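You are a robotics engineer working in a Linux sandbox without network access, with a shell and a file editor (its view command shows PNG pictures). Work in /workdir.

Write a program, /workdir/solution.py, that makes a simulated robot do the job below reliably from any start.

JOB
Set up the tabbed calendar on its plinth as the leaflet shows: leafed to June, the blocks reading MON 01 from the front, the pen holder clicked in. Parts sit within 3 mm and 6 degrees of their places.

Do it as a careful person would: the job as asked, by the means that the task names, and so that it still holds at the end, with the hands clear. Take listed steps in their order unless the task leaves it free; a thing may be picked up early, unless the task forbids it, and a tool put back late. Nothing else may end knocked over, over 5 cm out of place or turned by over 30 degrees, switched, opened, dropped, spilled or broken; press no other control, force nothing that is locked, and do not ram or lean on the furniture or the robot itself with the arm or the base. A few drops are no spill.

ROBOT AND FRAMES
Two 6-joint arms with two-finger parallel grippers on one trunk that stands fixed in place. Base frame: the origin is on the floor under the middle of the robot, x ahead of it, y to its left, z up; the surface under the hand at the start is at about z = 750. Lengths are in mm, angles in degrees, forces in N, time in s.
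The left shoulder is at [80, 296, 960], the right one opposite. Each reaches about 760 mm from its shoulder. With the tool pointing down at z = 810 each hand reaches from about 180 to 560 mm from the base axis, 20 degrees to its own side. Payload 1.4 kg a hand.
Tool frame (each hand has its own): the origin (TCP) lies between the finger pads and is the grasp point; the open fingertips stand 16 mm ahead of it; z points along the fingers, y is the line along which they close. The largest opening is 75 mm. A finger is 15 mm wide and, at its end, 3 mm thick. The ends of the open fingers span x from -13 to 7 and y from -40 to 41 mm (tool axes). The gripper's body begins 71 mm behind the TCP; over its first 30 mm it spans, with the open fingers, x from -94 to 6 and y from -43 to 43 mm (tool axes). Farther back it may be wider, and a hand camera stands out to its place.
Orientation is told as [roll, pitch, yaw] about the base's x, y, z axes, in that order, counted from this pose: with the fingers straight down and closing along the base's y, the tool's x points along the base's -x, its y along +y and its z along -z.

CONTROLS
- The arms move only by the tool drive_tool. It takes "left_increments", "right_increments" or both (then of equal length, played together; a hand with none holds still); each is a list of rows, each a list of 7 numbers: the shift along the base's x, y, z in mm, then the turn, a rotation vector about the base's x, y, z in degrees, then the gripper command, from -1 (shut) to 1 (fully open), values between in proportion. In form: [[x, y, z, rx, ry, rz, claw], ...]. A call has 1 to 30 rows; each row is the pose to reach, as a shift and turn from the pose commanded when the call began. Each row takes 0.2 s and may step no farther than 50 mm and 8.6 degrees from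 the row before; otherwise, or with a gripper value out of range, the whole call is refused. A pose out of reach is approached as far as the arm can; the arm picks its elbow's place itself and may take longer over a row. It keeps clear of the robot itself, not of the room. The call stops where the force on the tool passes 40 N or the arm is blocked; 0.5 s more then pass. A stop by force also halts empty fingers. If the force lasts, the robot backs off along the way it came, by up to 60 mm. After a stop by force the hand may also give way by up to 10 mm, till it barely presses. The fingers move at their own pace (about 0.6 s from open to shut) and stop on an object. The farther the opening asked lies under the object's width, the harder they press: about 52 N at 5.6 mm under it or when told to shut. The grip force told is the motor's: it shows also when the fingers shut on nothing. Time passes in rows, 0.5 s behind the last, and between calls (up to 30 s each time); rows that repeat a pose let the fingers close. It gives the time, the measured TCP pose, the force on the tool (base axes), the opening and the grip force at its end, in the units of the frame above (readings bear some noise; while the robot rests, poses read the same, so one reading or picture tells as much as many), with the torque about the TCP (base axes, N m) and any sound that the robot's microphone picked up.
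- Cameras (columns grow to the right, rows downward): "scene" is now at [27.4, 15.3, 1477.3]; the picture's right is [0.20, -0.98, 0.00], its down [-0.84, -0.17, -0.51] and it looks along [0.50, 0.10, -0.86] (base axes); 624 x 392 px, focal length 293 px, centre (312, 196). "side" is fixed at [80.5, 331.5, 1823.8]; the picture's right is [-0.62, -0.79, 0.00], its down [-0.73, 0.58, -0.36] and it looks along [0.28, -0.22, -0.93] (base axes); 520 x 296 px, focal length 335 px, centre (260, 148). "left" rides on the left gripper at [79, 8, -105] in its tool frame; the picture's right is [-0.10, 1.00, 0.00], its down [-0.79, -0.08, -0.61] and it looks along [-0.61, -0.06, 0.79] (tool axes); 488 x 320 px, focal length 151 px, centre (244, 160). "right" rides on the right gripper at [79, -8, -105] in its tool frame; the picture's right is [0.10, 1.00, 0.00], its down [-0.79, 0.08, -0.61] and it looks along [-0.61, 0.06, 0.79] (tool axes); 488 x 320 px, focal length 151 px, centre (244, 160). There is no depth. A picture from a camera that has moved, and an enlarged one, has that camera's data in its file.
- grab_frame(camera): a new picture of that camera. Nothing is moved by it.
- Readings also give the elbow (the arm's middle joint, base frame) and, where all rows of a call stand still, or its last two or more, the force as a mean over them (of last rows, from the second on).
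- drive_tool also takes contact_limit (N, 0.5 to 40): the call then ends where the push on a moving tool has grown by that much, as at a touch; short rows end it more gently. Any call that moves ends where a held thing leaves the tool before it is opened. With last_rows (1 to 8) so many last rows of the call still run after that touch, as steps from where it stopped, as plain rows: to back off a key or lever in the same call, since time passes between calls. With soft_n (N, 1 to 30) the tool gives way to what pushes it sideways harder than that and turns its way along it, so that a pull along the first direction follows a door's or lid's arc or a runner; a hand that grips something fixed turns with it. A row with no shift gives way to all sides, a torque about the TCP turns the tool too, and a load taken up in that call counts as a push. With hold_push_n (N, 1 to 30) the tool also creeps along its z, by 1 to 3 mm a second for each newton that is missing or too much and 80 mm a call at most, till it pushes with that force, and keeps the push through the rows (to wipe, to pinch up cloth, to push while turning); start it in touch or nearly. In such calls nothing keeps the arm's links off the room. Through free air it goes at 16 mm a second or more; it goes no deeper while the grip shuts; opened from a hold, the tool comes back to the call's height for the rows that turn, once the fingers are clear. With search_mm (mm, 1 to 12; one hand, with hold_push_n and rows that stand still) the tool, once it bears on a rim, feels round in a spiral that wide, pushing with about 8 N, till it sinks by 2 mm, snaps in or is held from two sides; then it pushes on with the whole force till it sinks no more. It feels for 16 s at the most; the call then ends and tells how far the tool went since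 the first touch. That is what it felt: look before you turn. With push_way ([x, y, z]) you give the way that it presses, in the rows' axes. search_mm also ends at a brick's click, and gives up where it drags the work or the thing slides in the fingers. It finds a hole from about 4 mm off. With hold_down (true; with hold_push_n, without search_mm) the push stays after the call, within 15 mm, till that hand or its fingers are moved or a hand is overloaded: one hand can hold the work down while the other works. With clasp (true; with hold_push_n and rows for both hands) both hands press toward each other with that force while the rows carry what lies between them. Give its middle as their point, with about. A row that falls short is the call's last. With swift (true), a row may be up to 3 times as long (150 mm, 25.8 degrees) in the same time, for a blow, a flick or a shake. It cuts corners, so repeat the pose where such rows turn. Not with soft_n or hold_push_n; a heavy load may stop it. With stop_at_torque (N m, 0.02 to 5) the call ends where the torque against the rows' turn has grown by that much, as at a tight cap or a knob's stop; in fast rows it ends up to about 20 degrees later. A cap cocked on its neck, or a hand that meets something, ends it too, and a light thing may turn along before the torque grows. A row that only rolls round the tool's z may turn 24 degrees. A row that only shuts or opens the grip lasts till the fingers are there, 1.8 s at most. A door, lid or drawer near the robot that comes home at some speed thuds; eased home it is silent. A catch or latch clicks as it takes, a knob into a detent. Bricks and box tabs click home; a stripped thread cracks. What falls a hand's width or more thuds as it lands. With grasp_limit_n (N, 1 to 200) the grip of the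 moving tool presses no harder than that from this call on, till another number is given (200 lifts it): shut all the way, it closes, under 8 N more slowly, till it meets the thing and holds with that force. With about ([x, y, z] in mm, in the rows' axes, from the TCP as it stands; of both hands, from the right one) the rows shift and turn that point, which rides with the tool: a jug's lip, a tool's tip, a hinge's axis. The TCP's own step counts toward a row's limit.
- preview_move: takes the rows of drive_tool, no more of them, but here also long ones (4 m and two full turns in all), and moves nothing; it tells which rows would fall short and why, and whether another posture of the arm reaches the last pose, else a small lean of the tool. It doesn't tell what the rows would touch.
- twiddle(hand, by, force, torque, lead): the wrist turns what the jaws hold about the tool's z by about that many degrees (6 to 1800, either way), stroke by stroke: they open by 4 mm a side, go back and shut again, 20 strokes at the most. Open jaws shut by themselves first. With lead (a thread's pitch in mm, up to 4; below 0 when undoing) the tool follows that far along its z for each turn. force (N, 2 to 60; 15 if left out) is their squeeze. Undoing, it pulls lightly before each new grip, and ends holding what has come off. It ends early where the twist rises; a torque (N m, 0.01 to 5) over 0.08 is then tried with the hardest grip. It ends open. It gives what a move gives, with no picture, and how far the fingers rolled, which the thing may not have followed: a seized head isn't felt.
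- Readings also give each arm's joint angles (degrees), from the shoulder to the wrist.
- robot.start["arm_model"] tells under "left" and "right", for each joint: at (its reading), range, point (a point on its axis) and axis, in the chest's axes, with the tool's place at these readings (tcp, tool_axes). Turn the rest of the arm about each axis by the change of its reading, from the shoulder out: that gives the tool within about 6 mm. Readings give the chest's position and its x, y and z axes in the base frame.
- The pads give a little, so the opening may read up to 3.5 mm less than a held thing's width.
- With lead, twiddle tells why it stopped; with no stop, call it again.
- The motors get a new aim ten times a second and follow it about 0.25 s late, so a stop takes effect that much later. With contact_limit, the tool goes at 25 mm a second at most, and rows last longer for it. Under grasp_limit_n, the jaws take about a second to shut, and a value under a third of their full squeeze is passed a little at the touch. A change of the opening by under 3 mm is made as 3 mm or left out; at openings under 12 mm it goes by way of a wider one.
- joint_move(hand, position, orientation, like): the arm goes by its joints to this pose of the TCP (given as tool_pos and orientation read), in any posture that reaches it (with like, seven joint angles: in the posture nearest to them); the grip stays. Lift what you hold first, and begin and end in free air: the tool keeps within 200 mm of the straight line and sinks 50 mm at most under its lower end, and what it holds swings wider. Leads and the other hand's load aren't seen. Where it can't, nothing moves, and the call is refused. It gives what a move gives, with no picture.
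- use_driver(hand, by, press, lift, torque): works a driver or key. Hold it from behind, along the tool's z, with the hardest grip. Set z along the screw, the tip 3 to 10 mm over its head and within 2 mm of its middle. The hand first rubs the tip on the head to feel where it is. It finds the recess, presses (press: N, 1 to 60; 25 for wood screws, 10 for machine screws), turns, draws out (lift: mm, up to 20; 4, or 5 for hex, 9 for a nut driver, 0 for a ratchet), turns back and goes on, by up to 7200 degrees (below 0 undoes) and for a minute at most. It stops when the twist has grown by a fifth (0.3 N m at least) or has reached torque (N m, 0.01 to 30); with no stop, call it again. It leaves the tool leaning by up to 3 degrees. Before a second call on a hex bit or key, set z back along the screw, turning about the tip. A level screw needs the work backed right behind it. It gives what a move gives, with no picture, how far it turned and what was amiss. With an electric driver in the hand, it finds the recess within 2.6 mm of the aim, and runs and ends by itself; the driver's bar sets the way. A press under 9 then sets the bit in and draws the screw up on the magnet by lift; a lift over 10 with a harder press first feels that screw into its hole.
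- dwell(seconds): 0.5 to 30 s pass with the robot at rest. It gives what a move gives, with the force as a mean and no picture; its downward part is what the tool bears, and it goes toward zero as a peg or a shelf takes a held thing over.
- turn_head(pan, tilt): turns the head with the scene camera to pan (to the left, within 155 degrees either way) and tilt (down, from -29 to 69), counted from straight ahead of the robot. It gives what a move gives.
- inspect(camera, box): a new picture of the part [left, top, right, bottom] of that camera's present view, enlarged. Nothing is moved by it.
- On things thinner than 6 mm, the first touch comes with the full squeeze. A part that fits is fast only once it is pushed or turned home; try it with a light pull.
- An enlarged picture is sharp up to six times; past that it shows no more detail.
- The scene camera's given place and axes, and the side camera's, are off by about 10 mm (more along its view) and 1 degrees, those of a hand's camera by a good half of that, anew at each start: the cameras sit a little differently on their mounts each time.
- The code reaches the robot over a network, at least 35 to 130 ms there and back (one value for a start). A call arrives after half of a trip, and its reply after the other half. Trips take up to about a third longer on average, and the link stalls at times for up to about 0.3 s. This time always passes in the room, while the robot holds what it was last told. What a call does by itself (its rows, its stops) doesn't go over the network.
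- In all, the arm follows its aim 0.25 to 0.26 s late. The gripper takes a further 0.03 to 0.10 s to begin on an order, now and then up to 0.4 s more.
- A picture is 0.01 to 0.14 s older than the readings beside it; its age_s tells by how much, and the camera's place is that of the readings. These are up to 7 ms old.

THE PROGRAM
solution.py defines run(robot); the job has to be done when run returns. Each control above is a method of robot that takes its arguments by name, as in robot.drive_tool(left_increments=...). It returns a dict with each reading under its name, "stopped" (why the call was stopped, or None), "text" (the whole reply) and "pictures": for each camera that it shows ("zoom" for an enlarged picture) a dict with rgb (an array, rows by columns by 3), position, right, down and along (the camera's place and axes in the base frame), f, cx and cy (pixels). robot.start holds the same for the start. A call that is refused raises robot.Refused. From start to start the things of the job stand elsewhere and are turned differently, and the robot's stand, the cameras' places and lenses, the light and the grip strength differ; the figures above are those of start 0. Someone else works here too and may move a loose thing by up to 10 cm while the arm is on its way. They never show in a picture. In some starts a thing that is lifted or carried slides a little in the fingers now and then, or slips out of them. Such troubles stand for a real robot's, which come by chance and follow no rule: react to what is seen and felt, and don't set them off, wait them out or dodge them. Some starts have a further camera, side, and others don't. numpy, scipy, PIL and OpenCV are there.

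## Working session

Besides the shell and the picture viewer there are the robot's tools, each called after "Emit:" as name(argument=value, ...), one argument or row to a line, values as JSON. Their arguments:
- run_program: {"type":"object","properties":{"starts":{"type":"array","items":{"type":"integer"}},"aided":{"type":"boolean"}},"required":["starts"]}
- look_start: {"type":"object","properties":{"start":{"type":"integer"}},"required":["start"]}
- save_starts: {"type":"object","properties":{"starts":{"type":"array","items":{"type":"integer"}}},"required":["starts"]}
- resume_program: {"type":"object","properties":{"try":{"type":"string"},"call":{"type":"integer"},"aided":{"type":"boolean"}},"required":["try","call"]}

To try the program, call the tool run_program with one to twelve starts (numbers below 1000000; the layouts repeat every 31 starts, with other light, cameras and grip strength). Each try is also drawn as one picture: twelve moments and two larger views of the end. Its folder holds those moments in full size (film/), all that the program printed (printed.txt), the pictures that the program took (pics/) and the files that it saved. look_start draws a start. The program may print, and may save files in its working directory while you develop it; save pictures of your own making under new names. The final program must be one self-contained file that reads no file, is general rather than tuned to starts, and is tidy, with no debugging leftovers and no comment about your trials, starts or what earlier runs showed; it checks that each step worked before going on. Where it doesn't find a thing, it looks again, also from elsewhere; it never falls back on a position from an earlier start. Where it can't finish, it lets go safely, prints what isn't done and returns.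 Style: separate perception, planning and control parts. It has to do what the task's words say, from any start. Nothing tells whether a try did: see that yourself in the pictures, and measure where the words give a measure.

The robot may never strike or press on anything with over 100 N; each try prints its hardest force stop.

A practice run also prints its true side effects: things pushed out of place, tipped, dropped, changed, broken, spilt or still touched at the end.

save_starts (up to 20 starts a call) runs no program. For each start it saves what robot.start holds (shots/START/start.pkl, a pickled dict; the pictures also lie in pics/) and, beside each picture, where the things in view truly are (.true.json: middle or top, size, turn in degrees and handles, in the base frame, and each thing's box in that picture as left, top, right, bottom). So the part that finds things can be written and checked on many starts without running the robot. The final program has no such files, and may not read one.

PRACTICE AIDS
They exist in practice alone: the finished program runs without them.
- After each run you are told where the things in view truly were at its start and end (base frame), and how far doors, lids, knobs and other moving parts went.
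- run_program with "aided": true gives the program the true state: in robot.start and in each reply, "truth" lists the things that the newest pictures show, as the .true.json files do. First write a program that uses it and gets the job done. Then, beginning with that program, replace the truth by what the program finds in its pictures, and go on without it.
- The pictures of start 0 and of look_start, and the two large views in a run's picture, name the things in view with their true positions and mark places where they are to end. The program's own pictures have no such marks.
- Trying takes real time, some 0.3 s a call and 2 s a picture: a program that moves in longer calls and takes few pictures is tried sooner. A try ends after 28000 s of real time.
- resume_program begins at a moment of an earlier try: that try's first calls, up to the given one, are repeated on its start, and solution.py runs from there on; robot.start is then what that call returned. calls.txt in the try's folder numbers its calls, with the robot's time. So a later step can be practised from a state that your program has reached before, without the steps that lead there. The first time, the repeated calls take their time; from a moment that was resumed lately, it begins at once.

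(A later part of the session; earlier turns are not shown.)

```bash
cd /workdir && cat src/job.py
```

```text
from survey import *
# ======================================================================
# Control: the job, step by step
# ======================================================================
RIB_WIDTH, BOARDS_WIDTH, RINGS_WIDTH = 70.6, 4.0, 11.4
TOUCH_GIVE = 1.2
LOOKOUTS = [[330, 130, 260], [250, -60, 260], [0, -90, 300], [-280, -40, 280]]
TITLES = {"plinth": "plinth", "calendar": "calendar", "rack": "pen rack", "weekday": "weekday block",
          "white": "white cube", "red": "red cube", "holder": "pen holder", "pen": "desk pen"}


class Job:
    def __init__(self, robot):
        self.link, self.layout = Link(robot), Layout()
        self.survey = Survey(Camera(self.link, "scene"), self.layout)
        self.left, self.right = self.arms = [Arm(self.link, name, self.layout) for name in ("left", "right")]
        self.left.other, self.right.other = self.right, self.left
        self.grip, self.move, self.clicked = None, None, False
        self.reaches = {}

    # ---- moving and looking round ----

    def park(self):
        for arm in self.arms:
            arm.park()

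    def carry_to(self, arm, name, goal, pace):
        arrived = arm.go(goal, pace)
        need(arm.carries, f"the {TITLES[name]} slipped from the {arm.name} hand")
        need(arrived, f"there is no way for the {TITLES[name]}")

    def cameras(self):
        """The head; then the hands, as they hover over one part of the desk after another."""
        yield self.survey.head
        pad = self.layout["pad"]
        for eye in transform(pad, LOOKOUTS):
            target = np.r_[eye[:2] + 30 * pad[:2, 1], PAD_TOP]
            for arm in sorted(self.arms, key=lambda each: -each.side * eye[1]):
                if arm.calibrated and not arm.carries and arm.go(arm.viewpoint(target, [eye - back * X for back in (0, 40, 80)])):
                    yield arm.camera
                    arm.park()
                    break

    def find(self, name):
        need(any(self.survey.find(name, camera) for camera in self.cameras()), f"the {TITLES[name]} is nowhere to be seen")
        self.park()
        return self.layout[name]

    def get_ready(self):
        """Finds the things, and calibrates both hands on the plinth."""
        need(self.survey.find_pad(), "the desk pad is nowhere to be seen")
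        self.find("plinth")
        self.survey.level_on_plinth()
        plinth = self.layout["plinth"]
        for name in ("calendar", "rack", "holder", "pen", *BLOCK_SIZES):
            self.survey.find(name, self.survey.head)
        for arm in self.arms:
            arm.calibrate(plinth, self.layout.corners("calendar"))
            arm.park()
        self.left.calibrated = self.right.calibrated = length(difference(self.find("plinth"), plinth)) < 3

    def is_ready(self):
        return all(arm.calibrated for arm in self.arms)

    # ---- the plinth ----

    def plinth_is_handy(self):
        plinth = self.find("plinth")
        return abs(wrap(yaw_of(plinth) - yaw_of(self.layout["pad"]))) <= 8 and can_set_on(self.right, plinth)

    def move_plinth(self):
        plan = plan_plinth_move(self.layout, self.arms)
        need(plan is not None, "there is no room to move the plinth")
        arm, grip, way = plan
        hand, plinth = arm.hand, self.layout["plinth"]
        hand.open_to(FULL_OPENING)
        homeward = unit((hand.chain.points[0] - place_of(plinth)) * [1, 1, 0])
        above = [shifted(plinth @ grip, 60 * Z + back * homeward) for back in (0, 20, 40, 60)]
        need(arm.go(arm.best(above, spare=15)), "the plinth is out of reach")
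        seen = arm.sight(EDGES["plinth"], plinth, 0.6, hidden=self.layout.corners("calendar"))
        need(seen is not None, "the plinth is not where it was")
        arm.close_in(shifted(seen @ grip, 2 * Z), shifted(seen @ grip, 12 * Z))
        hand.lean(-10 * Z, rows=3)
        for force in (10, 200):
            hand.open_to(0, grasp_limit_n=force)
        need(arm.holds(RIB_WIDTH), "the fingers missed the plinth's grooves")
        way = [frame @ grip for frame in way]
        for goals, pace in ((way[:1], 0.3), (way[1:2], 0.3), (way[2:3], 0.3), (way[3:-2], 0.7), (way[-2:-1], 0.4)):
            hand.glide(*goals, pace=pace)
            need(arm.holds(RIB_WIDTH), "the plinth slipped from the fingers")
            hand.settle(goals[-1], within=np.full(6, 2.5), tries=3)
        hand.glide(way[-1], pace=0.1, learn=False)
        hand.lean(-10 * Z, rows=3)
        arm.let_go(FULL_OPENING, 70)
        self.layout.note("plinth", way[-1] @ inverse(grip))

    # ---- step 1: the calendar into the grooves ----

    def measure_calendar(self):
        """The standing calendar's pose in the plinth's frame."""
        if not self.survey.inspect_calendar():
            self.find("plinth")
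            need(self.survey.inspect_calendar(), "the calendar is not to be seen on its plinth")
        return self.layout.on_plinth("calendar")

    def calendar_stands(self):
        return self.layout.bases.get("calendar") == "plinth" and in_grooves(self.measure_calendar())

    def stand_calendar(self):
        """Goes on from wherever the calendar is: on the desk, in a hand, or askew on the plinth."""
        if self.layout.bases.get("calendar") == "plinth":
            self.take_by_rings(self.layout["calendar"], RING_LOOKS[1:])
            return self.set_in_grooves()
        plinth = self.find("plinth")
        if not self.right.carries:
            if not self.left.carries:
                self.lift_calendar()
            self.hand_over()
        self.swing_open()
        self.carry_to(self.right, "calendar", shifted(plinth @ SETTING @ self.grip, 45 * Z), 0.5)
        self.set_in_grooves()

    def lift_calendar(self):
        """Takes the lying calendar by its lower edge. That is raised before the fingers shut, lest they squeeze it out."""
        arm, hand, lying = self.left, self.left.hand, self.find("calendar")
        self.survey.learn_print()
        looks = [lying @ pose(rx(20) @ rz(yaw) @ TOOL_DOWN, [-30, -150, 150]) for yaw in (60, 90, 30)]
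        need(arm.go(arm.best(looks)), "the calendar is out of reach")
        lying = arm.sight(self.survey.front, lying, 0.7, slack=10)
        need(lying is not None, "the calendar is not where it was")
        posture = arm.best(FOOT_POSTURES, lambda each: [lying @ at for at in foot_approach(*each)],
                           opening=FOOT_OPENING, ignore=("calendar", "riser", "desk"), spare=8, gap=9)
        need(posture is not None, "the calendar's lower edge is out of reach")
        ready, before, grip, raised, *lift = foot_approach(*posture)
        hand.open_to(FOOT_OPENING)
        need(arm.go(lying @ ready), "the calendar is out of reach")
        lying = arm.sight(self.survey.front, lying, 0.45)
        need(lying is not None, "the calendar is not where it was")
        arm.close_in(lying @ grip, lying @ before, within=2)
        hand.open_to(FOOT_OPENING - 19)
        hand.glide(lying @ raised, pace=0.25)
        hand.open_to(0, grasp_limit_n=200)
        hand.glide(*[lying @ at for at in lift], pace=0.4)
        need(arm.holds(BOARDS_WIDTH), "the left hand missed the calendar")
        self.grip = foot_grip(posture[0])
        self.layout.note_taken("calendar")
        arm.carry(balls_of("calendar", self.grip))

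    def take_by_rings(self, calendar, looks):
        arm, hand = self.right, self.right.hand
        hand.open_to(50)
        for look, slack in zip(looks, (10, 4)):
            need(arm.go(calendar @ look), "the calendar's rings are out of reach")
            calendar = arm.sight(self.survey.front, calendar, 0.5, slack)
            need(calendar is not None, "the right hand can't see the calendar")
        hand.glide(*[calendar @ at for at in RING_APPROACH[:-1]], pace=0.6)
        arm.close_in(calendar @ ring_grip(), calendar @ RING_APPROACH[-1])
        grip = inverse(calendar) @ hand.pose
        hand.open_to(0, grasp_limit_n=200)
        need(arm.holds(RINGS_WIDTH), "the right hand missed the calendar's rings")
        self.grip = grip
        self.layout.note_taken("calendar")
        arm.carry(tent_balls(grip))

    def hand_over(self):
        """Passes the calendar to the right hand."""
        left, right = self.arms
        offers = (each for each in handover_poses() if right.merit(
            [each @ at for at in (*RING_LOOKS, *RING_APPROACH, ring_grip())], 50, ("other arm",), spare=8) >= 1)
        offer = left.best(offers, lambda each: [each @ self.grip], spare=8)
        need(offer is not None, "there is no room to pass the calendar over")
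        self.carry_to(left, "calendar", offer @ self.grip, 0.6)
        left.hand.settle(offer @ self.grip, within=np.full(6, 3.0), tries=2)
        self.take_by_rings(left.hand.pose @ inverse(self.grip), RING_LOOKS)
        left.let_go(40, 70)
        left.park()

    def swing_open(self):
        """Holds the calendar face up, so that its back board swings out, and sees how it has turned in the fingers.

        The hinge holds that board only while it is tipped little farther than it will stand.
        """
        arm, hand = self.right, self.right.hand
        if tilt_of(hand.pose @ inverse(self.grip)) > 42:
            self.carry_to(arm, "calendar", arm.best(each @ self.grip for each in handover_poses()), 0.5)
        seen = self.survey.head.sight(self.survey.front, hand.pose @ inverse(self.grip), (6, 6, 4, 5, 5, 3), 0.5)
        if seen is not None:
            self.grip = pose(inverse(seen) @ hand.pose, place_of(self.grip))
            arm.load = tent_balls(self.grip)

    def set_in_grooves(self):
        """Lowers the calendar step by step while the left hand watches it, and lets it go."""
        left, right = self.arms
        hand, plinth, height = right.hand, self.layout["plinth"], 25
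        left.hand.open_to(0)
        eyes = transform(plinth, [[-240, -170, 190], [-260, -150, 220], [-200, -200, 220]])
        need(left.go(left.viewpoint(transform(plinth, [-30, 10, 45]), eyes)), "the left hand can't get a view")
        for _ in range(8):
            goal = shifted(plinth @ SETTING @ self.grip, height * Z)
            hand.glide(goal, pace=0.2)
            hand.settle(goal, transform(inverse(self.grip), [0, FOOT, -40]), (0.8, 0.8, 1.5, 0.8, 0.5, 0.5), tries=5)
            need(right.carries, "the calendar slipped from the right hand")
            seen, spread = self.survey.watch_calendar(left.camera, hand.pose @ inverse(self.grip))
            need(seen is not None, "the left hand can't see the calendar over the plinth")
            self.grip = inverse(plinth @ seen) @ hand.pose
            if spread < SPREAD - 0.4:
                hand.glide(shifted(hand.pose, 30 * Z), pace=0.3)
                raise Trouble("the calendar's back board has swung in")
            lowered = shifted(seen, -height * Z)
            if height == 3 and setting_error(lowered, CALENDAR_WAIST) < 1.6 and in_grooves(lowered):
                break
            height = 3 if height <= 12 and setting_error(lowered, CALENDAR_FEET) < 3 else 12
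        hand.glide(shifted(plinth @ SETTING @ self.grip, -1.5 * Z), pace=0.08, learn=False)
        right.let_go(34)
        self.layout.note("calendar", plinth @ SETTING)

    # ---- step 2: leafing ----

    def shows_june(self):
        self.measure_calendar()
        return self.survey.month == JUNE

    def turn_leaf(self):
        """Lifts the front leaf by its tab and lets it fall behind; the right hand takes the tabs on the right."""
        month, calendar = self.survey.month, self.layout["calendar"]
        need(month < JUNE, "the calendar is leafed past June")
        arm = self.left if month % 2 else self.right
        posture = arm.best(LEAF_POSTURES, lambda each: [calendar @ at for at in leaf_stroke(month, each)],
                           opening=0, ignore=("calendar",), spare=8, gap=9)
        need(posture is not None, "a tab is out of reach")
        ready, beside, behind, *over, away = leaf_stroke(month, posture)
        calendar = self.come_to_calendar(arm, ready)
        arm.close_in(calendar @ behind, calendar @ beside, within=1.5)
        arm.hand.glide(*[calendar @ at for at in over])
        arm.hand.glide(calendar @ away)

    def come_to_calendar(self, arm, ready):
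        """Takes the shut fingers to this pose in the calendar's frame. Gives the calendar's pose as seen from there."""
        arm.hand.open_to(0)
        need(arm.go(self.layout["calendar"] @ ready), "there is no way to the calendar")
        calendar = arm.sight(self.survey.front, self.layout["calendar"], 0.45)
        need(calendar is not None, f"the {arm.name} hand can't see the calendar")
        return calendar

    def calendar_is_centred(self):
        calendar = self.measure_calendar()
        return in_grooves(calendar) and length(calendar_miss(calendar)) < (2.2 if self.clicked else 1.6)

    def nudge_calendar(self):
        """Pushes the calendar toward its place with a fingertip. A push that falls short tells how far the next has to reach."""
        calendar, miss = self.layout["calendar"], calendar_miss(self.layout.on_plinth("calendar"))
        way = max((X, -X, Y), key=lambda each: each @ miss)
        need(way @ miss > 0.8, "the calendar can't be pushed toward its place")
        for arm in self.arms if way[0] > 0 else self.arms[::-1]:
            touch = arm.best(nudge_touches(way), lambda each: [calendar @ at for at in nudge_stroke(each, way)],
                             opening=0, ignore=("calendar",), spare=10, gap=5)
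            if touch is not None:
                break
        need(touch is not None, "the calendar's edge is out of reach")
        hand, along, push = arm.hand, self.layout["plinth"][:3, :3] @ way, (arm.name, *way)
        calendar = self.come_to_calendar(arm, nudge_stroke(touch, way)[0])
        ready, before, touching = (calendar @ at for at in nudge_stroke(touch, way))
        need(hand.glide(before, pace=0.5), f"the {arm.name} hand was held up")
        hand.settle(before)
        reached = hand.creep(touching, along, self.reaches.get(push, along @ transform(touching, FINGERTIP) + way @ miss + 0.8))
        hand.glide(before, ready, pace=0.5)
        self.park()
        self.reaches[push] = reached + way @ calendar_miss(self.measure_calendar())

    # ---- steps 3 to 5: the blocks, the holder and the pen ----

    def is_seated(self, name):
        self.find("plinth")
        if any(arm.carries for arm in self.arms):
            return False
        self.find(name)
        return sits_in_seat(name, self.layout.on_plinth(name)) and (name != "holder" or self.clicked)

    def seat(self, name):
        """Takes a small part, unless a hand has it already, and brings it to its seat or to a stop on the way.

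        A holder that is in its hole is only pressed on: a pull would lift the plinth.
        """
        if not any(arm.carries for arm in self.arms):
            self.move = (plan_block_move if name in BLOCK_SIZES else plan_rod_move)(self.layout, self.arms[::-1], name)
            need(self.move is not None, f"the {TITLES[name]} is out of reach")
            self.survey.remember_desk(name)
            if not self.grasp(self.move):
                return self.move.arm.back_off()
            if name == "holder" and self.layout.socket_of(name) == "plinth":
                held = self.move.arm.hand.pose @ inverse(self.move.grip)
                self.press_home(self.move, pose(axes_from(Z, held[:3, 1]), place_of(held)) @ self.move.grip)
                return self.leave(self.move)
            self.lift(self.move)
        put = {"holder": self.plug_in, "pen": self.put_in_holder}.get(name, self.put_in_pocket)
        (put if self.move.base == "plinth" else self.set_down)(self.move)
        self.leave(self.move)

    def grasp(self, move):
        """Shuts the fingers on a part. Tells False, with the part's pose put right, if it lies otherwise than was thought."""
        arm, hand, name, grip = move.arm, move.arm.hand, move.name, move.grip
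        guess, up = self.layout[name], hover_for(name) * Z
        hand.open_to(opening_for(name, grip, move.spare))
        above = shifted(twisted(guess, move.twist) @ grip, up)
        need(arm.go(above), f"there is no way to the {TITLES[name]}")
        seen = self.survey.sight_part(arm.camera, name)
        if seen is None and arm.go(above @ offset(z=-40)):
            seen = self.survey.sight_part(arm.camera, name)
        need(seen is not None, f"the {TITLES[name]} is not where it was")
        if name in ROD_SIZES:
            seen = pose(axes_from(seen[:3, 2], guess[:3, 1]), place_of(seen))
        if (np.abs(difference(seen, guess)) > [15, 15, 10, 15, 15, 15]).any():
            self.layout.note(name, seen)
            return False
        goal = twisted(seen, move.twist) @ grip
        arm.close_in(goal, shifted(goal, 0.55 * (up - up @ goal[:3, 1] * goal[:3, 1])), within=1.5)
        if has_fallen(name, seen):
            hand.press(shifted(goal, -3 * Z), -1.5 * Z)
        hand.open_to(0, grasp_limit_n=200)
        need(arm.holds(opening_for(name, grip) - 1, 4), f"the fingers missed the {TITLES[name]}")
        return True

    def lift(self, move):
        arm, name = move.arm, move.name
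        arm.hand.glide(shifted(arm.hand.pose, hover_for(name) * Z), pace=0.3)
        need(arm.holds(opening_for(name, move.grip) - 2, 3.5), f"the {TITLES[name]} slipped from the fingers")
        self.layout.note_taken(name)
        arm.carry(balls_of(name, move.grip, 10))
        self.grip = move.grip
        self.measure_grip(move)

    def measure_grip(self, move):
        """Tells whether the held part shows where it was, or near it."""
        grip = move.arm.camera.measure_grip(EDGES[move.name], self.grip)
        self.grip = self.grip if grip is None else grip
        return grip is not None

    def bring(self, move, near):
        """Brings the held part to rest in this pose near its place. Gives the pose of its base as the hand sees it."""
        arm, hand, name = move.arm, move.arm.hand, move.name
        base = self.layout[move.base]
        above = shifted(base @ move.end @ self.grip, hover_for(name) * Z)
        self.carry_to(arm, name, above, 0.7)
        hand.settle(above, within=np.full(6, 2.0), tries=2)
        need(self.measure_grip(move), f"the {TITLES[name]} is not to be seen in the hand")
        foot = place_of(inverse(self.grip))
        if move.base == "plinth":
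            base = self.survey.sight_plinth_past(arm.camera, name, hand.pose @ inverse(self.grip), base, (4, 4, 1.5, 0.7, 0.7, 1.2))
            need(base is not None, "the plinth is not where it was")
            hand.glide(shifted(base @ near @ self.grip, 4 * Z), pace=0.25)
            hand.settle(shifted(base @ near @ self.grip, 4 * Z), foot, tries=3)
            nearer = self.survey.sight_plinth_past(arm.camera, name, hand.pose @ inverse(self.grip), base, (1, 1, 0.5, 0.3, 0.3, 0.4))
            base = base if nearer is None else nearer
        hand.glide(base @ near @ self.grip, pace=0.25)
        hand.settle(base @ near @ self.grip, foot)
        return base

    def set_down(self, move):
        hand, base = move.arm.hand, self.bring(move, shifted(move.end, 7 * Z))
        hand.glide(base @ move.end @ self.grip, pace=0.06, learn=False)
        hand.press(shifted(base @ move.end @ self.grip, -2 * Z), -1.5 * Z)

    def put_in_holder(self, move):
        """The pen's tip enters along the line of sight, so that an error in distance does no harm.

        It goes on down in a loose grip, which does not lever the holder.
        """
        hand, sight = move.arm.hand, -unit(transform(self.grip, place_of(move.arm.camera.mount)))
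        before, entered, sunk = (move.end @ offset(*BORE_DEPTH * Z + step) for step in (-13 * sight, 1.5 * sight, -15 * Z))
        base = self.bring(move, before)
        hand.glide(base @ entered @ self.grip, pace=0.06, learn=False)
        hand.settle(base @ entered @ self.grip, place_of(inverse(self.grip)), (1.2, 1.2, 3, 2, 2, 3), tries=2)
        hand.glide(base @ sunk @ self.grip, pace=0.06, learn=False)
        self.measure_grip(move)
        if (np.abs(difference(hand.pose @ inverse(self.grip), base @ sunk)[:3]) > 7).any():
            self.lift_off(move, 35)
            raise Trouble("the desk pen missed its holder")
        hand.open_to(0, grasp_limit_n=3)
        hand.glide(base @ move.end @ self.grip, pace=0.06, learn=False)
        hand.press(base @ move.end @ self.grip, -1.5 * Z)

    def feel_for_seat(self, move, base):
        """Dips the part's lowest corner into its seat, draws it against the walls there and sets it upright.

        Gives the way drawn, and how far the part rose meanwhile.
        """
        hand, way = move.arm.hand, base[:3, :3] @ drawing_way(move.dips[0])
        dipped, drawn, upright = (base @ frame @ self.grip for frame in move.dips[0][1:])
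        hand.press(dipped, -1.5 * Z, rows=4)
        touch = lowest_height(move.name, hand.pose @ inverse(self.grip))
        hand.press(drawn, 3 * way - 1.5 * Z, rows=5)
        hand.press(upright, 1.5 * way - 3 * Z, rows=4)
        return way, lowest_height(move.name, hand.pose @ inverse(self.grip)) - touch

    def lift_off(self, move, height):
        """Lifts a part that missed its seat; the next try draws it another way."""
        move.dips = move.dips[1:] + move.dips[:1]
        move.arm.hand.relax()
        move.arm.hand.glide(shifted(move.arm.hand.pose, height * Z), pace=0.3)

    def put_in_pocket(self, move):
        hand = move.arm.hand
        way, rise = self.feel_for_seat(move, self.bring(move, move.dips[0][0]))
        if rise > 1.5:
            self.lift_off(move, hover_for(move.name))
            raise Trouble(f"the {TITLES[move.name]} did not sink into its pocket")
        middle = shifted(hand.pose, -2.2 * way)
        hand.relax()
        hand.glide(shifted(middle, 1.5 * Z), learn=False)
        hand.press(middle, -1.5 * Z)

    def touch_plinth(self, move, near):
        """Sets the holder down on the plinth's top from this pose, and lifts it again.

        Gives the plinth's pose, put right along the line of sight, where the camera tells it least well.
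        """
        hand, base = move.arm.hand, self.bring(move, near)
        hand.press(shifted(base @ near @ self.grip, -12 * Z), -1.5 * Z, rows=5)
        held = hand.pose @ inverse(self.grip)
        rise = lowest_height(move.name, inverse(base) @ held) + TOUCH_GIVE
        base = slid_along_sight(held, move.arm.camera.pose, rise) @ inverse(held) @ base
        hand.glide(base @ near @ self.grip, pace=0.25, learn=False)
        return base

    def plug_in(self, move):
        hand, over = move.arm.hand, move.dips[0][0]
        base = self.touch_plinth(move, shifted(over, -9 * drawing_way(move.dips[0])))
        over, seen = (base @ frame @ self.grip for frame in (shifted(over, -2.5 * Z), move.end))
        hand.glide(over, pace=0.25)
        hand.settle(over, place_of(inverse(self.grip)))
        self.link.sounds = ""
        way, _ = self.feel_for_seat(move, base)
        felt = pose(seen, [*(place_of(hand.pose) - 0.7 * way)[:2], seen[2, 3]])
        hand.press(felt, -7 * Z, rows=3)
        if "snap" not in self.link.sounds and hand.pose[2, 3] > felt[2, 3] + 0.62 * PEG_LENGTH:
            self.lift_off(move, 25)
            stayed = self.survey.sight_plinth_past(move.arm.camera, move.name, hand.pose @ inverse(self.grip), base, (3, 3, 3, 0.7, 0.7, 1))
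            need(stayed is None or stayed[2, 3] > base[2, 3] + 6, "the pen holder did not sink into its hole")
            hand.press(felt, -7 * Z, rows=10)
        self.press_home(move, felt)

    def press_home(self, move, goal):
        """Presses the holder harder and harder till it clicks; then the loosened fingers press its collar flat."""
        hand = move.arm.hand
        for force in range(11, 36, 4):
            if "snap" in self.link.sounds or not hand.press(goal, -force * Z):
                break
        self.clicked = "snap" in self.link.sounds
        hand.relax()
        collar = shifted(hand.pose, -12 * Z)
        hand.open_to(0, grasp_limit_n=3)
        for force in (5, 12, 20):
            hand.press(collar, -force * Z, rows=2)

    def leave(self, move):
        arm, hand = move.arm, move.arm.hand
        hand.relax()
        hand.open_to(opening_for(move.name, move.grip, LEAVING_SPARE if move.name in BLOCK_SIZES else 20))
        arm.load = arm.load[:0]
        hand.glide(shifted(hand.pose, hover_for(move.name) * Z), pace=0.3)
        self.layout.note(move.name, self.layout[move.base] @ move.end)

    # ---- the whole ----

    def achieve(self, is_done, attempt, tries):
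        """Makes attempts till a look shows that the step is done. Tells whether it is."""
        for remaining in range(tries, -1, -1):
            try:
                self.park()
                if is_done():
                    return True
                if remaining:
                    attempt()
            except (Trouble, self.link.robot.Refused) as trouble:
                print(f"Trouble: {trouble}.")
                for arm in self.arms:
                    arm.back_off()
        return False

    def do(self):
        """Takes the steps in their order, then goes over them once more. Gives what is not done."""
        for arm in self.arms:
            arm.hand.swing(arm.rest)
        steps = {"finding the things": (self.is_ready, self.get_ready, 3),
                 "standing the calendar in the grooves": (self.calendar_stands, self.stand_calendar, 6),
                 "leafing to June": (self.shows_june, self.turn_leaf, 11),
                 "centring the calendar": (self.calendar_is_centred, self.nudge_calendar, 7),
                 **{f"seating the {TITLES[name]}": (partial(self.is_seated, name), partial(self.seat, name), 7) for name in SEATS}}
        titles = list(steps)
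        for k, title in enumerate(titles):
            if k == 1:
                self.achieve(self.plinth_is_handy, self.move_plinth, 4)
            done = self.achieve(*steps[title])
            if not done and (k < 3 or any(arm.carries for arm in self.arms) or "holder" in title and not self.clicked):
                return titles[k:]
        return [title for title in titles[2:] if not self.achieve(*steps[title][:2], 2)]

    def withdraw(self):
        """Puts down what the hands still carry, and takes them clear."""
        for arm in self.arms:
            if arm.carries:
                arm.put_down(transform(self.layout["pad"], [[x, y, 0] for y in (60, 0, -60) for x in range(-300, 400, 50)]))
        self.park()


def run(robot):
    job = Job(robot)
    undone = job.do()
    job.withdraw()
    print("Not done: " + "; ".join(undone) + "." if undone else "The calendar is set up.")
```

```bash
cd /workdir && cat src/arms.py
```

```text
from parts import *
# ======================================================================
# Control: kinematics, and a hand that makes up for friction and offsets
# ======================================================================
ROW_MM, ROW_DEGREES = 44.0, 7.6
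FULL_OPENING = 75.0
FINE = (0.7, 0.7, 1.0, 1.0, 1.0, 0.7)


class Chain:
    """The kinematics of one arm."""

    MOVING = [0, 1, 3, 4, 5, 6]
    STRAIGHT_ELBOW = 26.0

    def __init__(self, model, chest):
        self.rest = np.array(model["at"])[self.MOVING]
        self.low, self.high = np.array(model["range"])[self.MOVING].T
        self.points = transform(chest, np.array(model["point"])[self.MOVING])
        self.axes = unit(np.array(model["axis"])[self.MOVING] @ chest[:3, :3].T)
        self.tool = chest @ pose(nearest_rotation(np.array(model["tool_axes"]).T), model["tcp"])
        self.skews = np.cross(np.eye(3), self.axes[:, None])
        self.squares = self.skews @ self.skews

    def links(self, joints):
        """The tool's pose, and a point on each joint's axis with that axis."""
        angles = np.radians(joints - self.rest)[:, None, None]
        turns = np.eye(3) + np.sin(angles) * self.skews + (1 - np.cos(angles)) * self.squares
        rotation, shift, points, axes = np.eye(3), np.zeros(3), np.zeros((6, 3)), np.zeros((6, 3))
        for k in range(6):
            points[k], axes[k] = rotation @ self.points[k] + shift, rotation @ self.axes[k]
            rotation = rotation @ turns[k]
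            shift = points[k] - rotation @ self.points[k]
        return pose(rotation, shift) @ self.tool, points, axes

    def forward(self, joints):
        return self.links(joints)[0]

    def jacobian(self, joints, point):
        """How a point that rides on the tool shifts and turns for a degree of each joint."""
        _, points, axes = self.links(joints)
        return np.r_[np.radians(np.cross(axes, point - points)).T, axes.T]

    def solve(self, goal, seed):
        """The joint angles nearest to this pose, and by how many mm they miss it."""
        joints = np.array(seed, float)
        for _ in range(30):
            tool, points, axes = self.links(joints)
            miss = difference(goal, tool) * [1, 1, 1, 3, 3, 3]
            if length(miss) < 0.02:
                break
            slope = np.r_[np.radians(np.cross(axes, tool[:3, 3] - points)).T, 3 * axes.T]
            step = np.linalg.solve(slope.T @ slope + 0.02 * np.eye(6), slope.T @ miss)
            moved = np.clip(joints + step * min(1, 25 / np.abs(step).max()), self.low, self.high)
            if length(moved - joints) < 0.002:
                break
            joints = moved
        return joints, length(miss)

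    def room(self, joints):
        """Degrees to the nearest end of a joint's range, or to an elbow too straight to be steered well."""
        return float(min(*(joints - self.low), *(self.high - joints), joints[2] - self.STRAIGHT_ELBOW))

    def within_range(self, joints, spare):
        low = np.where(np.arange(6) == 2, self.STRAIGHT_ELBOW, self.low)
        return np.clip(joints, low + spare, self.high - spare)

    def telling_part(self, joints, change):
        """A change of the joints without the part that hardly moves the tool."""
        slope = self.jacobian(joints, place_of(self.forward(joints))) * np.repeat([1, 4], 3)[:, None]
        return np.linalg.solve(slope.T @ slope + 2 * np.eye(6), slope.T @ slope @ change)


class Link:
    """The robot, its newest readings, and all that it has heard."""

    def __init__(self, robot):
        self.robot = robot
        self.readings, self.sounds = dict(robot.start), ""

    def call(self, control, **arguments):
        reply = getattr(self.robot, control)(**arguments)
        self.readings.update(reply)
        self.sounds += str(reply.get("heard", ""))
        return reply

    def picture(self, camera, box=None):
        if box is None:
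            return self.call("grab_frame", camera=camera)["pictures"][camera]
        return self.call("inspect", camera=camera, box=[int(edge) for edge in box])["pictures"]["zoom"]


class Hand:
    """One arm. Poses are true ones: the motors' readings corrected by the offsets learnt so far."""

    DEAD_BAND = np.array([0.33, 0.75, 0.6, 0.45, 0.45, 0.55])
    RIPPLE = np.array([0.07, 0.15, 0.15, 0.14, 0.14, 0.15])
    STIFFNESS = np.array([80.0, 80, 80, 10, 10, 10])
    POSE_NOISE = np.array([1.5, 1.5, 1.5, 0.3, 0.3, 0.3])
    OFFSET_DOUBT = np.array([1.2, 0.7, 0.8, 3.5, 2.5, 3.5, 18, 14, 8])

    def __init__(self, link, name):
        self.link, self.name = link, name
        readings = link.readings
        chest = pose(nearest_rotation(np.array(readings["chest axes"]).T), readings["chest position"])
        self.chain = Chain(readings["arm_model"][name], chest)
        self.aim = self.motor_pose()
        self.claw = float(np.clip(2 * self.opening / FULL_OPENING - 1, -1, 1))
        self.leads = np.array([-self.DEAD_BAND, self.DEAD_BAND])
        self.forget_offsets()
        self.halted = None

    def forget_offsets(self):
        self.offsets, self.offset_spread = np.zeros(9), np.diag(self.OFFSET_DOUBT ** 2)

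    def reading(self, key):
        return np.array(self.link.readings[f"{self.name}_{key}"], float)

    @property
    def opening(self):
        return float(self.reading("gripper_width"))

    def motor_pose(self):
        rotation = Rotation.from_euler("xyz", self.reading("orientation"), degrees=True).as_matrix()
        return pose(rotation @ TOOL_DOWN, self.reading("tool_pos"))

    @property
    def joints(self):
        return self.chain.solve(self.motor_pose(), self.reading("joint angles")[Chain.MOVING])[0]

    def pose_at(self, joints):
        return shifted(self.chain.forward(joints + self.offsets[:6]), self.offsets[6:])

    @property
    def pose(self):
        return self.pose_at(self.joints)

    def joints_for(self, goal, seed=None):
        """The motor angles for a true pose, or None if it is out of reach."""
        goal = shifted(goal, -self.offsets[6:])
        for start in (seed, self.chain.rest):
            if start is not None:
                joints, miss = self.chain.solve(goal, start)
                if miss < 0.5:
                    return joints - self.offsets[:6]
        return None

    def room_at(self, goal):
        joints = self.joints_for(goal)
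        return -90.0 if joints is None else self.chain.room(joints)

    def offset_slope(self, joints, point):
        return np.c_[self.chain.jacobian(joints, point - self.offsets[6:]), np.eye(6, 3)]

    def spread_at(self, joints, point):
        """The covariance of the pose of a point that rides on the tool."""
        slope = self.offset_slope(joints, point)
        return slope @ self.offset_spread @ slope.T + np.diag(np.square(self.POSE_NOISE))

    def doubt_at(self, point):
        """How far off a thing at this point may seem to the hand: three shifts and three turns."""
        return np.sqrt(np.diag(self.spread_at(self.joints, point))) + np.repeat([2.5, 0.7], 3)

    def learn_offsets(self, seen, known):
        """Corrects the offsets from the pose at which a part with a known pose was seen."""
        joints, tool = self.joints, self.pose
        slope = self.offset_slope(joints, place_of(tool))
        gain = self.offset_spread @ slope.T @ np.linalg.inv(self.spread_at(joints, place_of(tool)))
        self.offsets += gain @ difference(known @ inverse(seen) @ tool, tool)
        self.offset_spread -= gain @ slope @ self.offset_spread

    def send(self, aims, **options):
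        """Drives the motors through these poses. Tells whether the last one was commanded."""
        rows, self.halted = [], None
        for aim in aims:
            before = rows[-1] if rows else self.aim
            step = difference(aim, before)
            count = int(max(length(step[:3]) / 49, length(step[3:]) / 8.4)) + 1
            rows += [nudged(before, step * (k + 1) / count) for k in range(count)]
        for first in range(0, len(rows), 18):
            part = rows[first:first + 18]
            increments = [[*map(float, difference(row, self.aim)), self.claw] for row in part]
            reply = self.link.call("drive_tool", **{f"{self.name}_increments": increments}, **options)
            self.halted = reply["stopped"] or next((key for key in reply if "out of reach" in key), None)
            self.aim = self.motor_pose() if self.halted else part[-1]
            if self.halted and not reply["stopped"]:
                self.stay()
            if self.halted:
                return False
        return True

    def stay(self):
        """Makes the measured pose the commanded one, which is not known once a row has fallen short."""
        with contextlib.suppress(self.link.robot.Refused):
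            self.link.call("joint_move", hand=self.name, position=self.reading("tool_pos").tolist(),
                           orientation=self.reading("orientation").tolist(), like=self.reading("joint angles").tolist())

    def follow(self, path, learn=True, **options):
        """Takes the joints along a path, each commanded ahead by the lead that its friction needs."""
        at, aims = self.joints, []
        for joints in path:
            way = np.clip((joints - at) / 0.08, -1, 1)
            lead = self.leads.mean(0) + way * (self.leads[1] - self.leads[0]) / 2
            aims.append(self.chain.forward(np.clip(joints + lead, self.chain.low + 0.3, self.chain.high - 0.3)))
            at = joints
        done = self.send(aims, **options)
        if done and learn:
            miss = np.clip(self.chain.telling_part(at, at - self.joints) * np.abs(way), -4, 4)
            own = np.clip(miss, -0.3, 0.3)
            self.leads += miss - own + 0.2 * own
            self.leads[(way > 0).astype(int), np.arange(6)] += 0.35 * own
            half = np.clip((self.leads[1] - self.leads[0]) / 2, 0.5 * self.DEAD_BAND, 1.8 * self.DEAD_BAND)
            self.leads = self.leads.mean(0) + [-half, half]
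        return done

    def path_through(self, poses, pace=1.0):
        """Joint angles along straight lines through these poses, or None if one is out of reach."""
        path, before = [self.joints], self.pose
        for goal in poses:
            step = difference(goal, before)
            count = int(max(length(step[:3]) / ROW_MM, length(step[3:]) / ROW_DEGREES) / pace) + 1
            for k in range(count):
                path.append(self.joints_for(nudged(before, step * (k + 1) / count), path[-1]))
                if path[-1] is None:
                    return None
            before = goal
        return path[1:]

    def path_over(self, stops, pace=1.0):
        """Joint angles along straight lines in joint space, eased at the ends of each."""
        path = [self.joints]
        for end in stops:
            start = path[-1]
            knots = [self.chain.forward(joints) for joints in np.linspace(start, end, 9)]
            steps = np.array([difference(b, a) for a, b in zip(knots, knots[1:])])
            rows = 8 * max(np.linalg.norm(steps[:, :3], axis=1).max() / ROW_MM,
                           np.linalg.norm(steps[:, 3:], axis=1).max() / ROW_DEGREES) / pace
            speeds = np.r_[0.5, np.ones(int(rows)), 0.5]
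            path += [start + (end - start) * share for share in np.cumsum(speeds) / speeds.sum()]
        return path[1:]

    def glide(self, *poses, pace=1.0, **options):
        path = self.path_through(poses, pace)
        return path is not None and self.follow(path, **options)

    def swing(self, goal, pace=1.0, **options):
        end = self.joints_for(goal, self.joints)
        return end is not None and self.follow(self.path_over([end], pace), **options)

    def settle(self, goal, point=None, within=FINE, tries=7):
        """Brings a point of the tool frame to its place, moving only the joints that help.

        within gives the error to put up with: three shifts and three turns, in the base axes.
        """
        carried = offset(*(FINGERTIP if point is None else point))
        weights = 1 / np.array(within, float)
        for attempt in range(tries + 1):
            joints = self.joints
            at = self.pose_at(joints) @ carried
            miss = difference(goal @ carried, at) * weights
            if np.abs(miss).max() < 1 or attempt == tries:
                break
            if np.abs(miss).max() > 8:
                moved = self.glide(goal, pace=0.4)
            else:
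                slope = self.chain.jacobian(joints, place_of(at) - self.offsets[6:]) * weights[:, None]
                moved = self.follow([joints + self.steadiest_step(slope, miss)])
            if not moved:
                return False
        return bool(np.abs(miss).max() < 2)

    def steadiest_step(self, slope, miss):
        """The joint step that leaves the least error, given that each joint moved adds its ripple."""
        ripple = (slope ** 2).sum(0) * self.RIPPLE ** 2
        options = []
        for used in list(itertools.product((0.0, 1.0), repeat=6))[1:]:
            part = slope * used
            step = np.linalg.solve(part.T @ part + 0.01 * np.eye(6), part.T @ miss)
            options.append((length(miss - part @ step) ** 2 + ripple @ used, step))
        return min(options, key=lambda option: option[0])[1]

    def lean(self, shift, rows=1):
        """Commands the hand that much farther, so that it presses on what it touches."""
        return self.send([shifted(self.aim, np.multiply(shift, (k + 1) / rows)) for k in range(rows)])

    def creep(self, goal, way, reach):
        """Takes the fingertips along way, through this pose and without overshooting, as far as reach. Gives how far they came."""
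        def short(frame):
            return reach - way @ transform(frame, FINGERTIP)

        self.glide(shifted(goal, (short(goal) - 2.5) * way), pace=0.1, learn=False)
        for _ in range(8):
            if short(self.pose) < 0.3 or not self.lean(min(0.7 * short(self.pose), 1.5) * way):
                break
        return reach - short(self.pose)

    def press(self, goal, force, rows=1):
        """Takes each joint past a pose by as much as it gives under this force (N) on the TCP."""
        joints = self.joints_for(goal, self.joints)
        if joints is None:
            return False
        slope = self.chain.jacobian(joints, place_of(self.chain.forward(joints)))[:3]
        give = np.degrees(np.degrees(slope.T @ force) / 1000 / self.STIFFNESS)
        return self.follow(np.linspace(self.joints, joints + give, rows + 1)[1:], learn=False)

    def relax(self):
        """Commands the hand to where it is, so that it does not spring away when it lets go."""
        self.leads = np.array([-self.DEAD_BAND, self.DEAD_BAND])
        return self.send([self.motor_pose()])

    def open_to(self, opening, **options):
        self.claw = float(np.clip(2 * opening / FULL_OPENING - 1, -1, 1))
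        return self.send([self.aim], **options)
```

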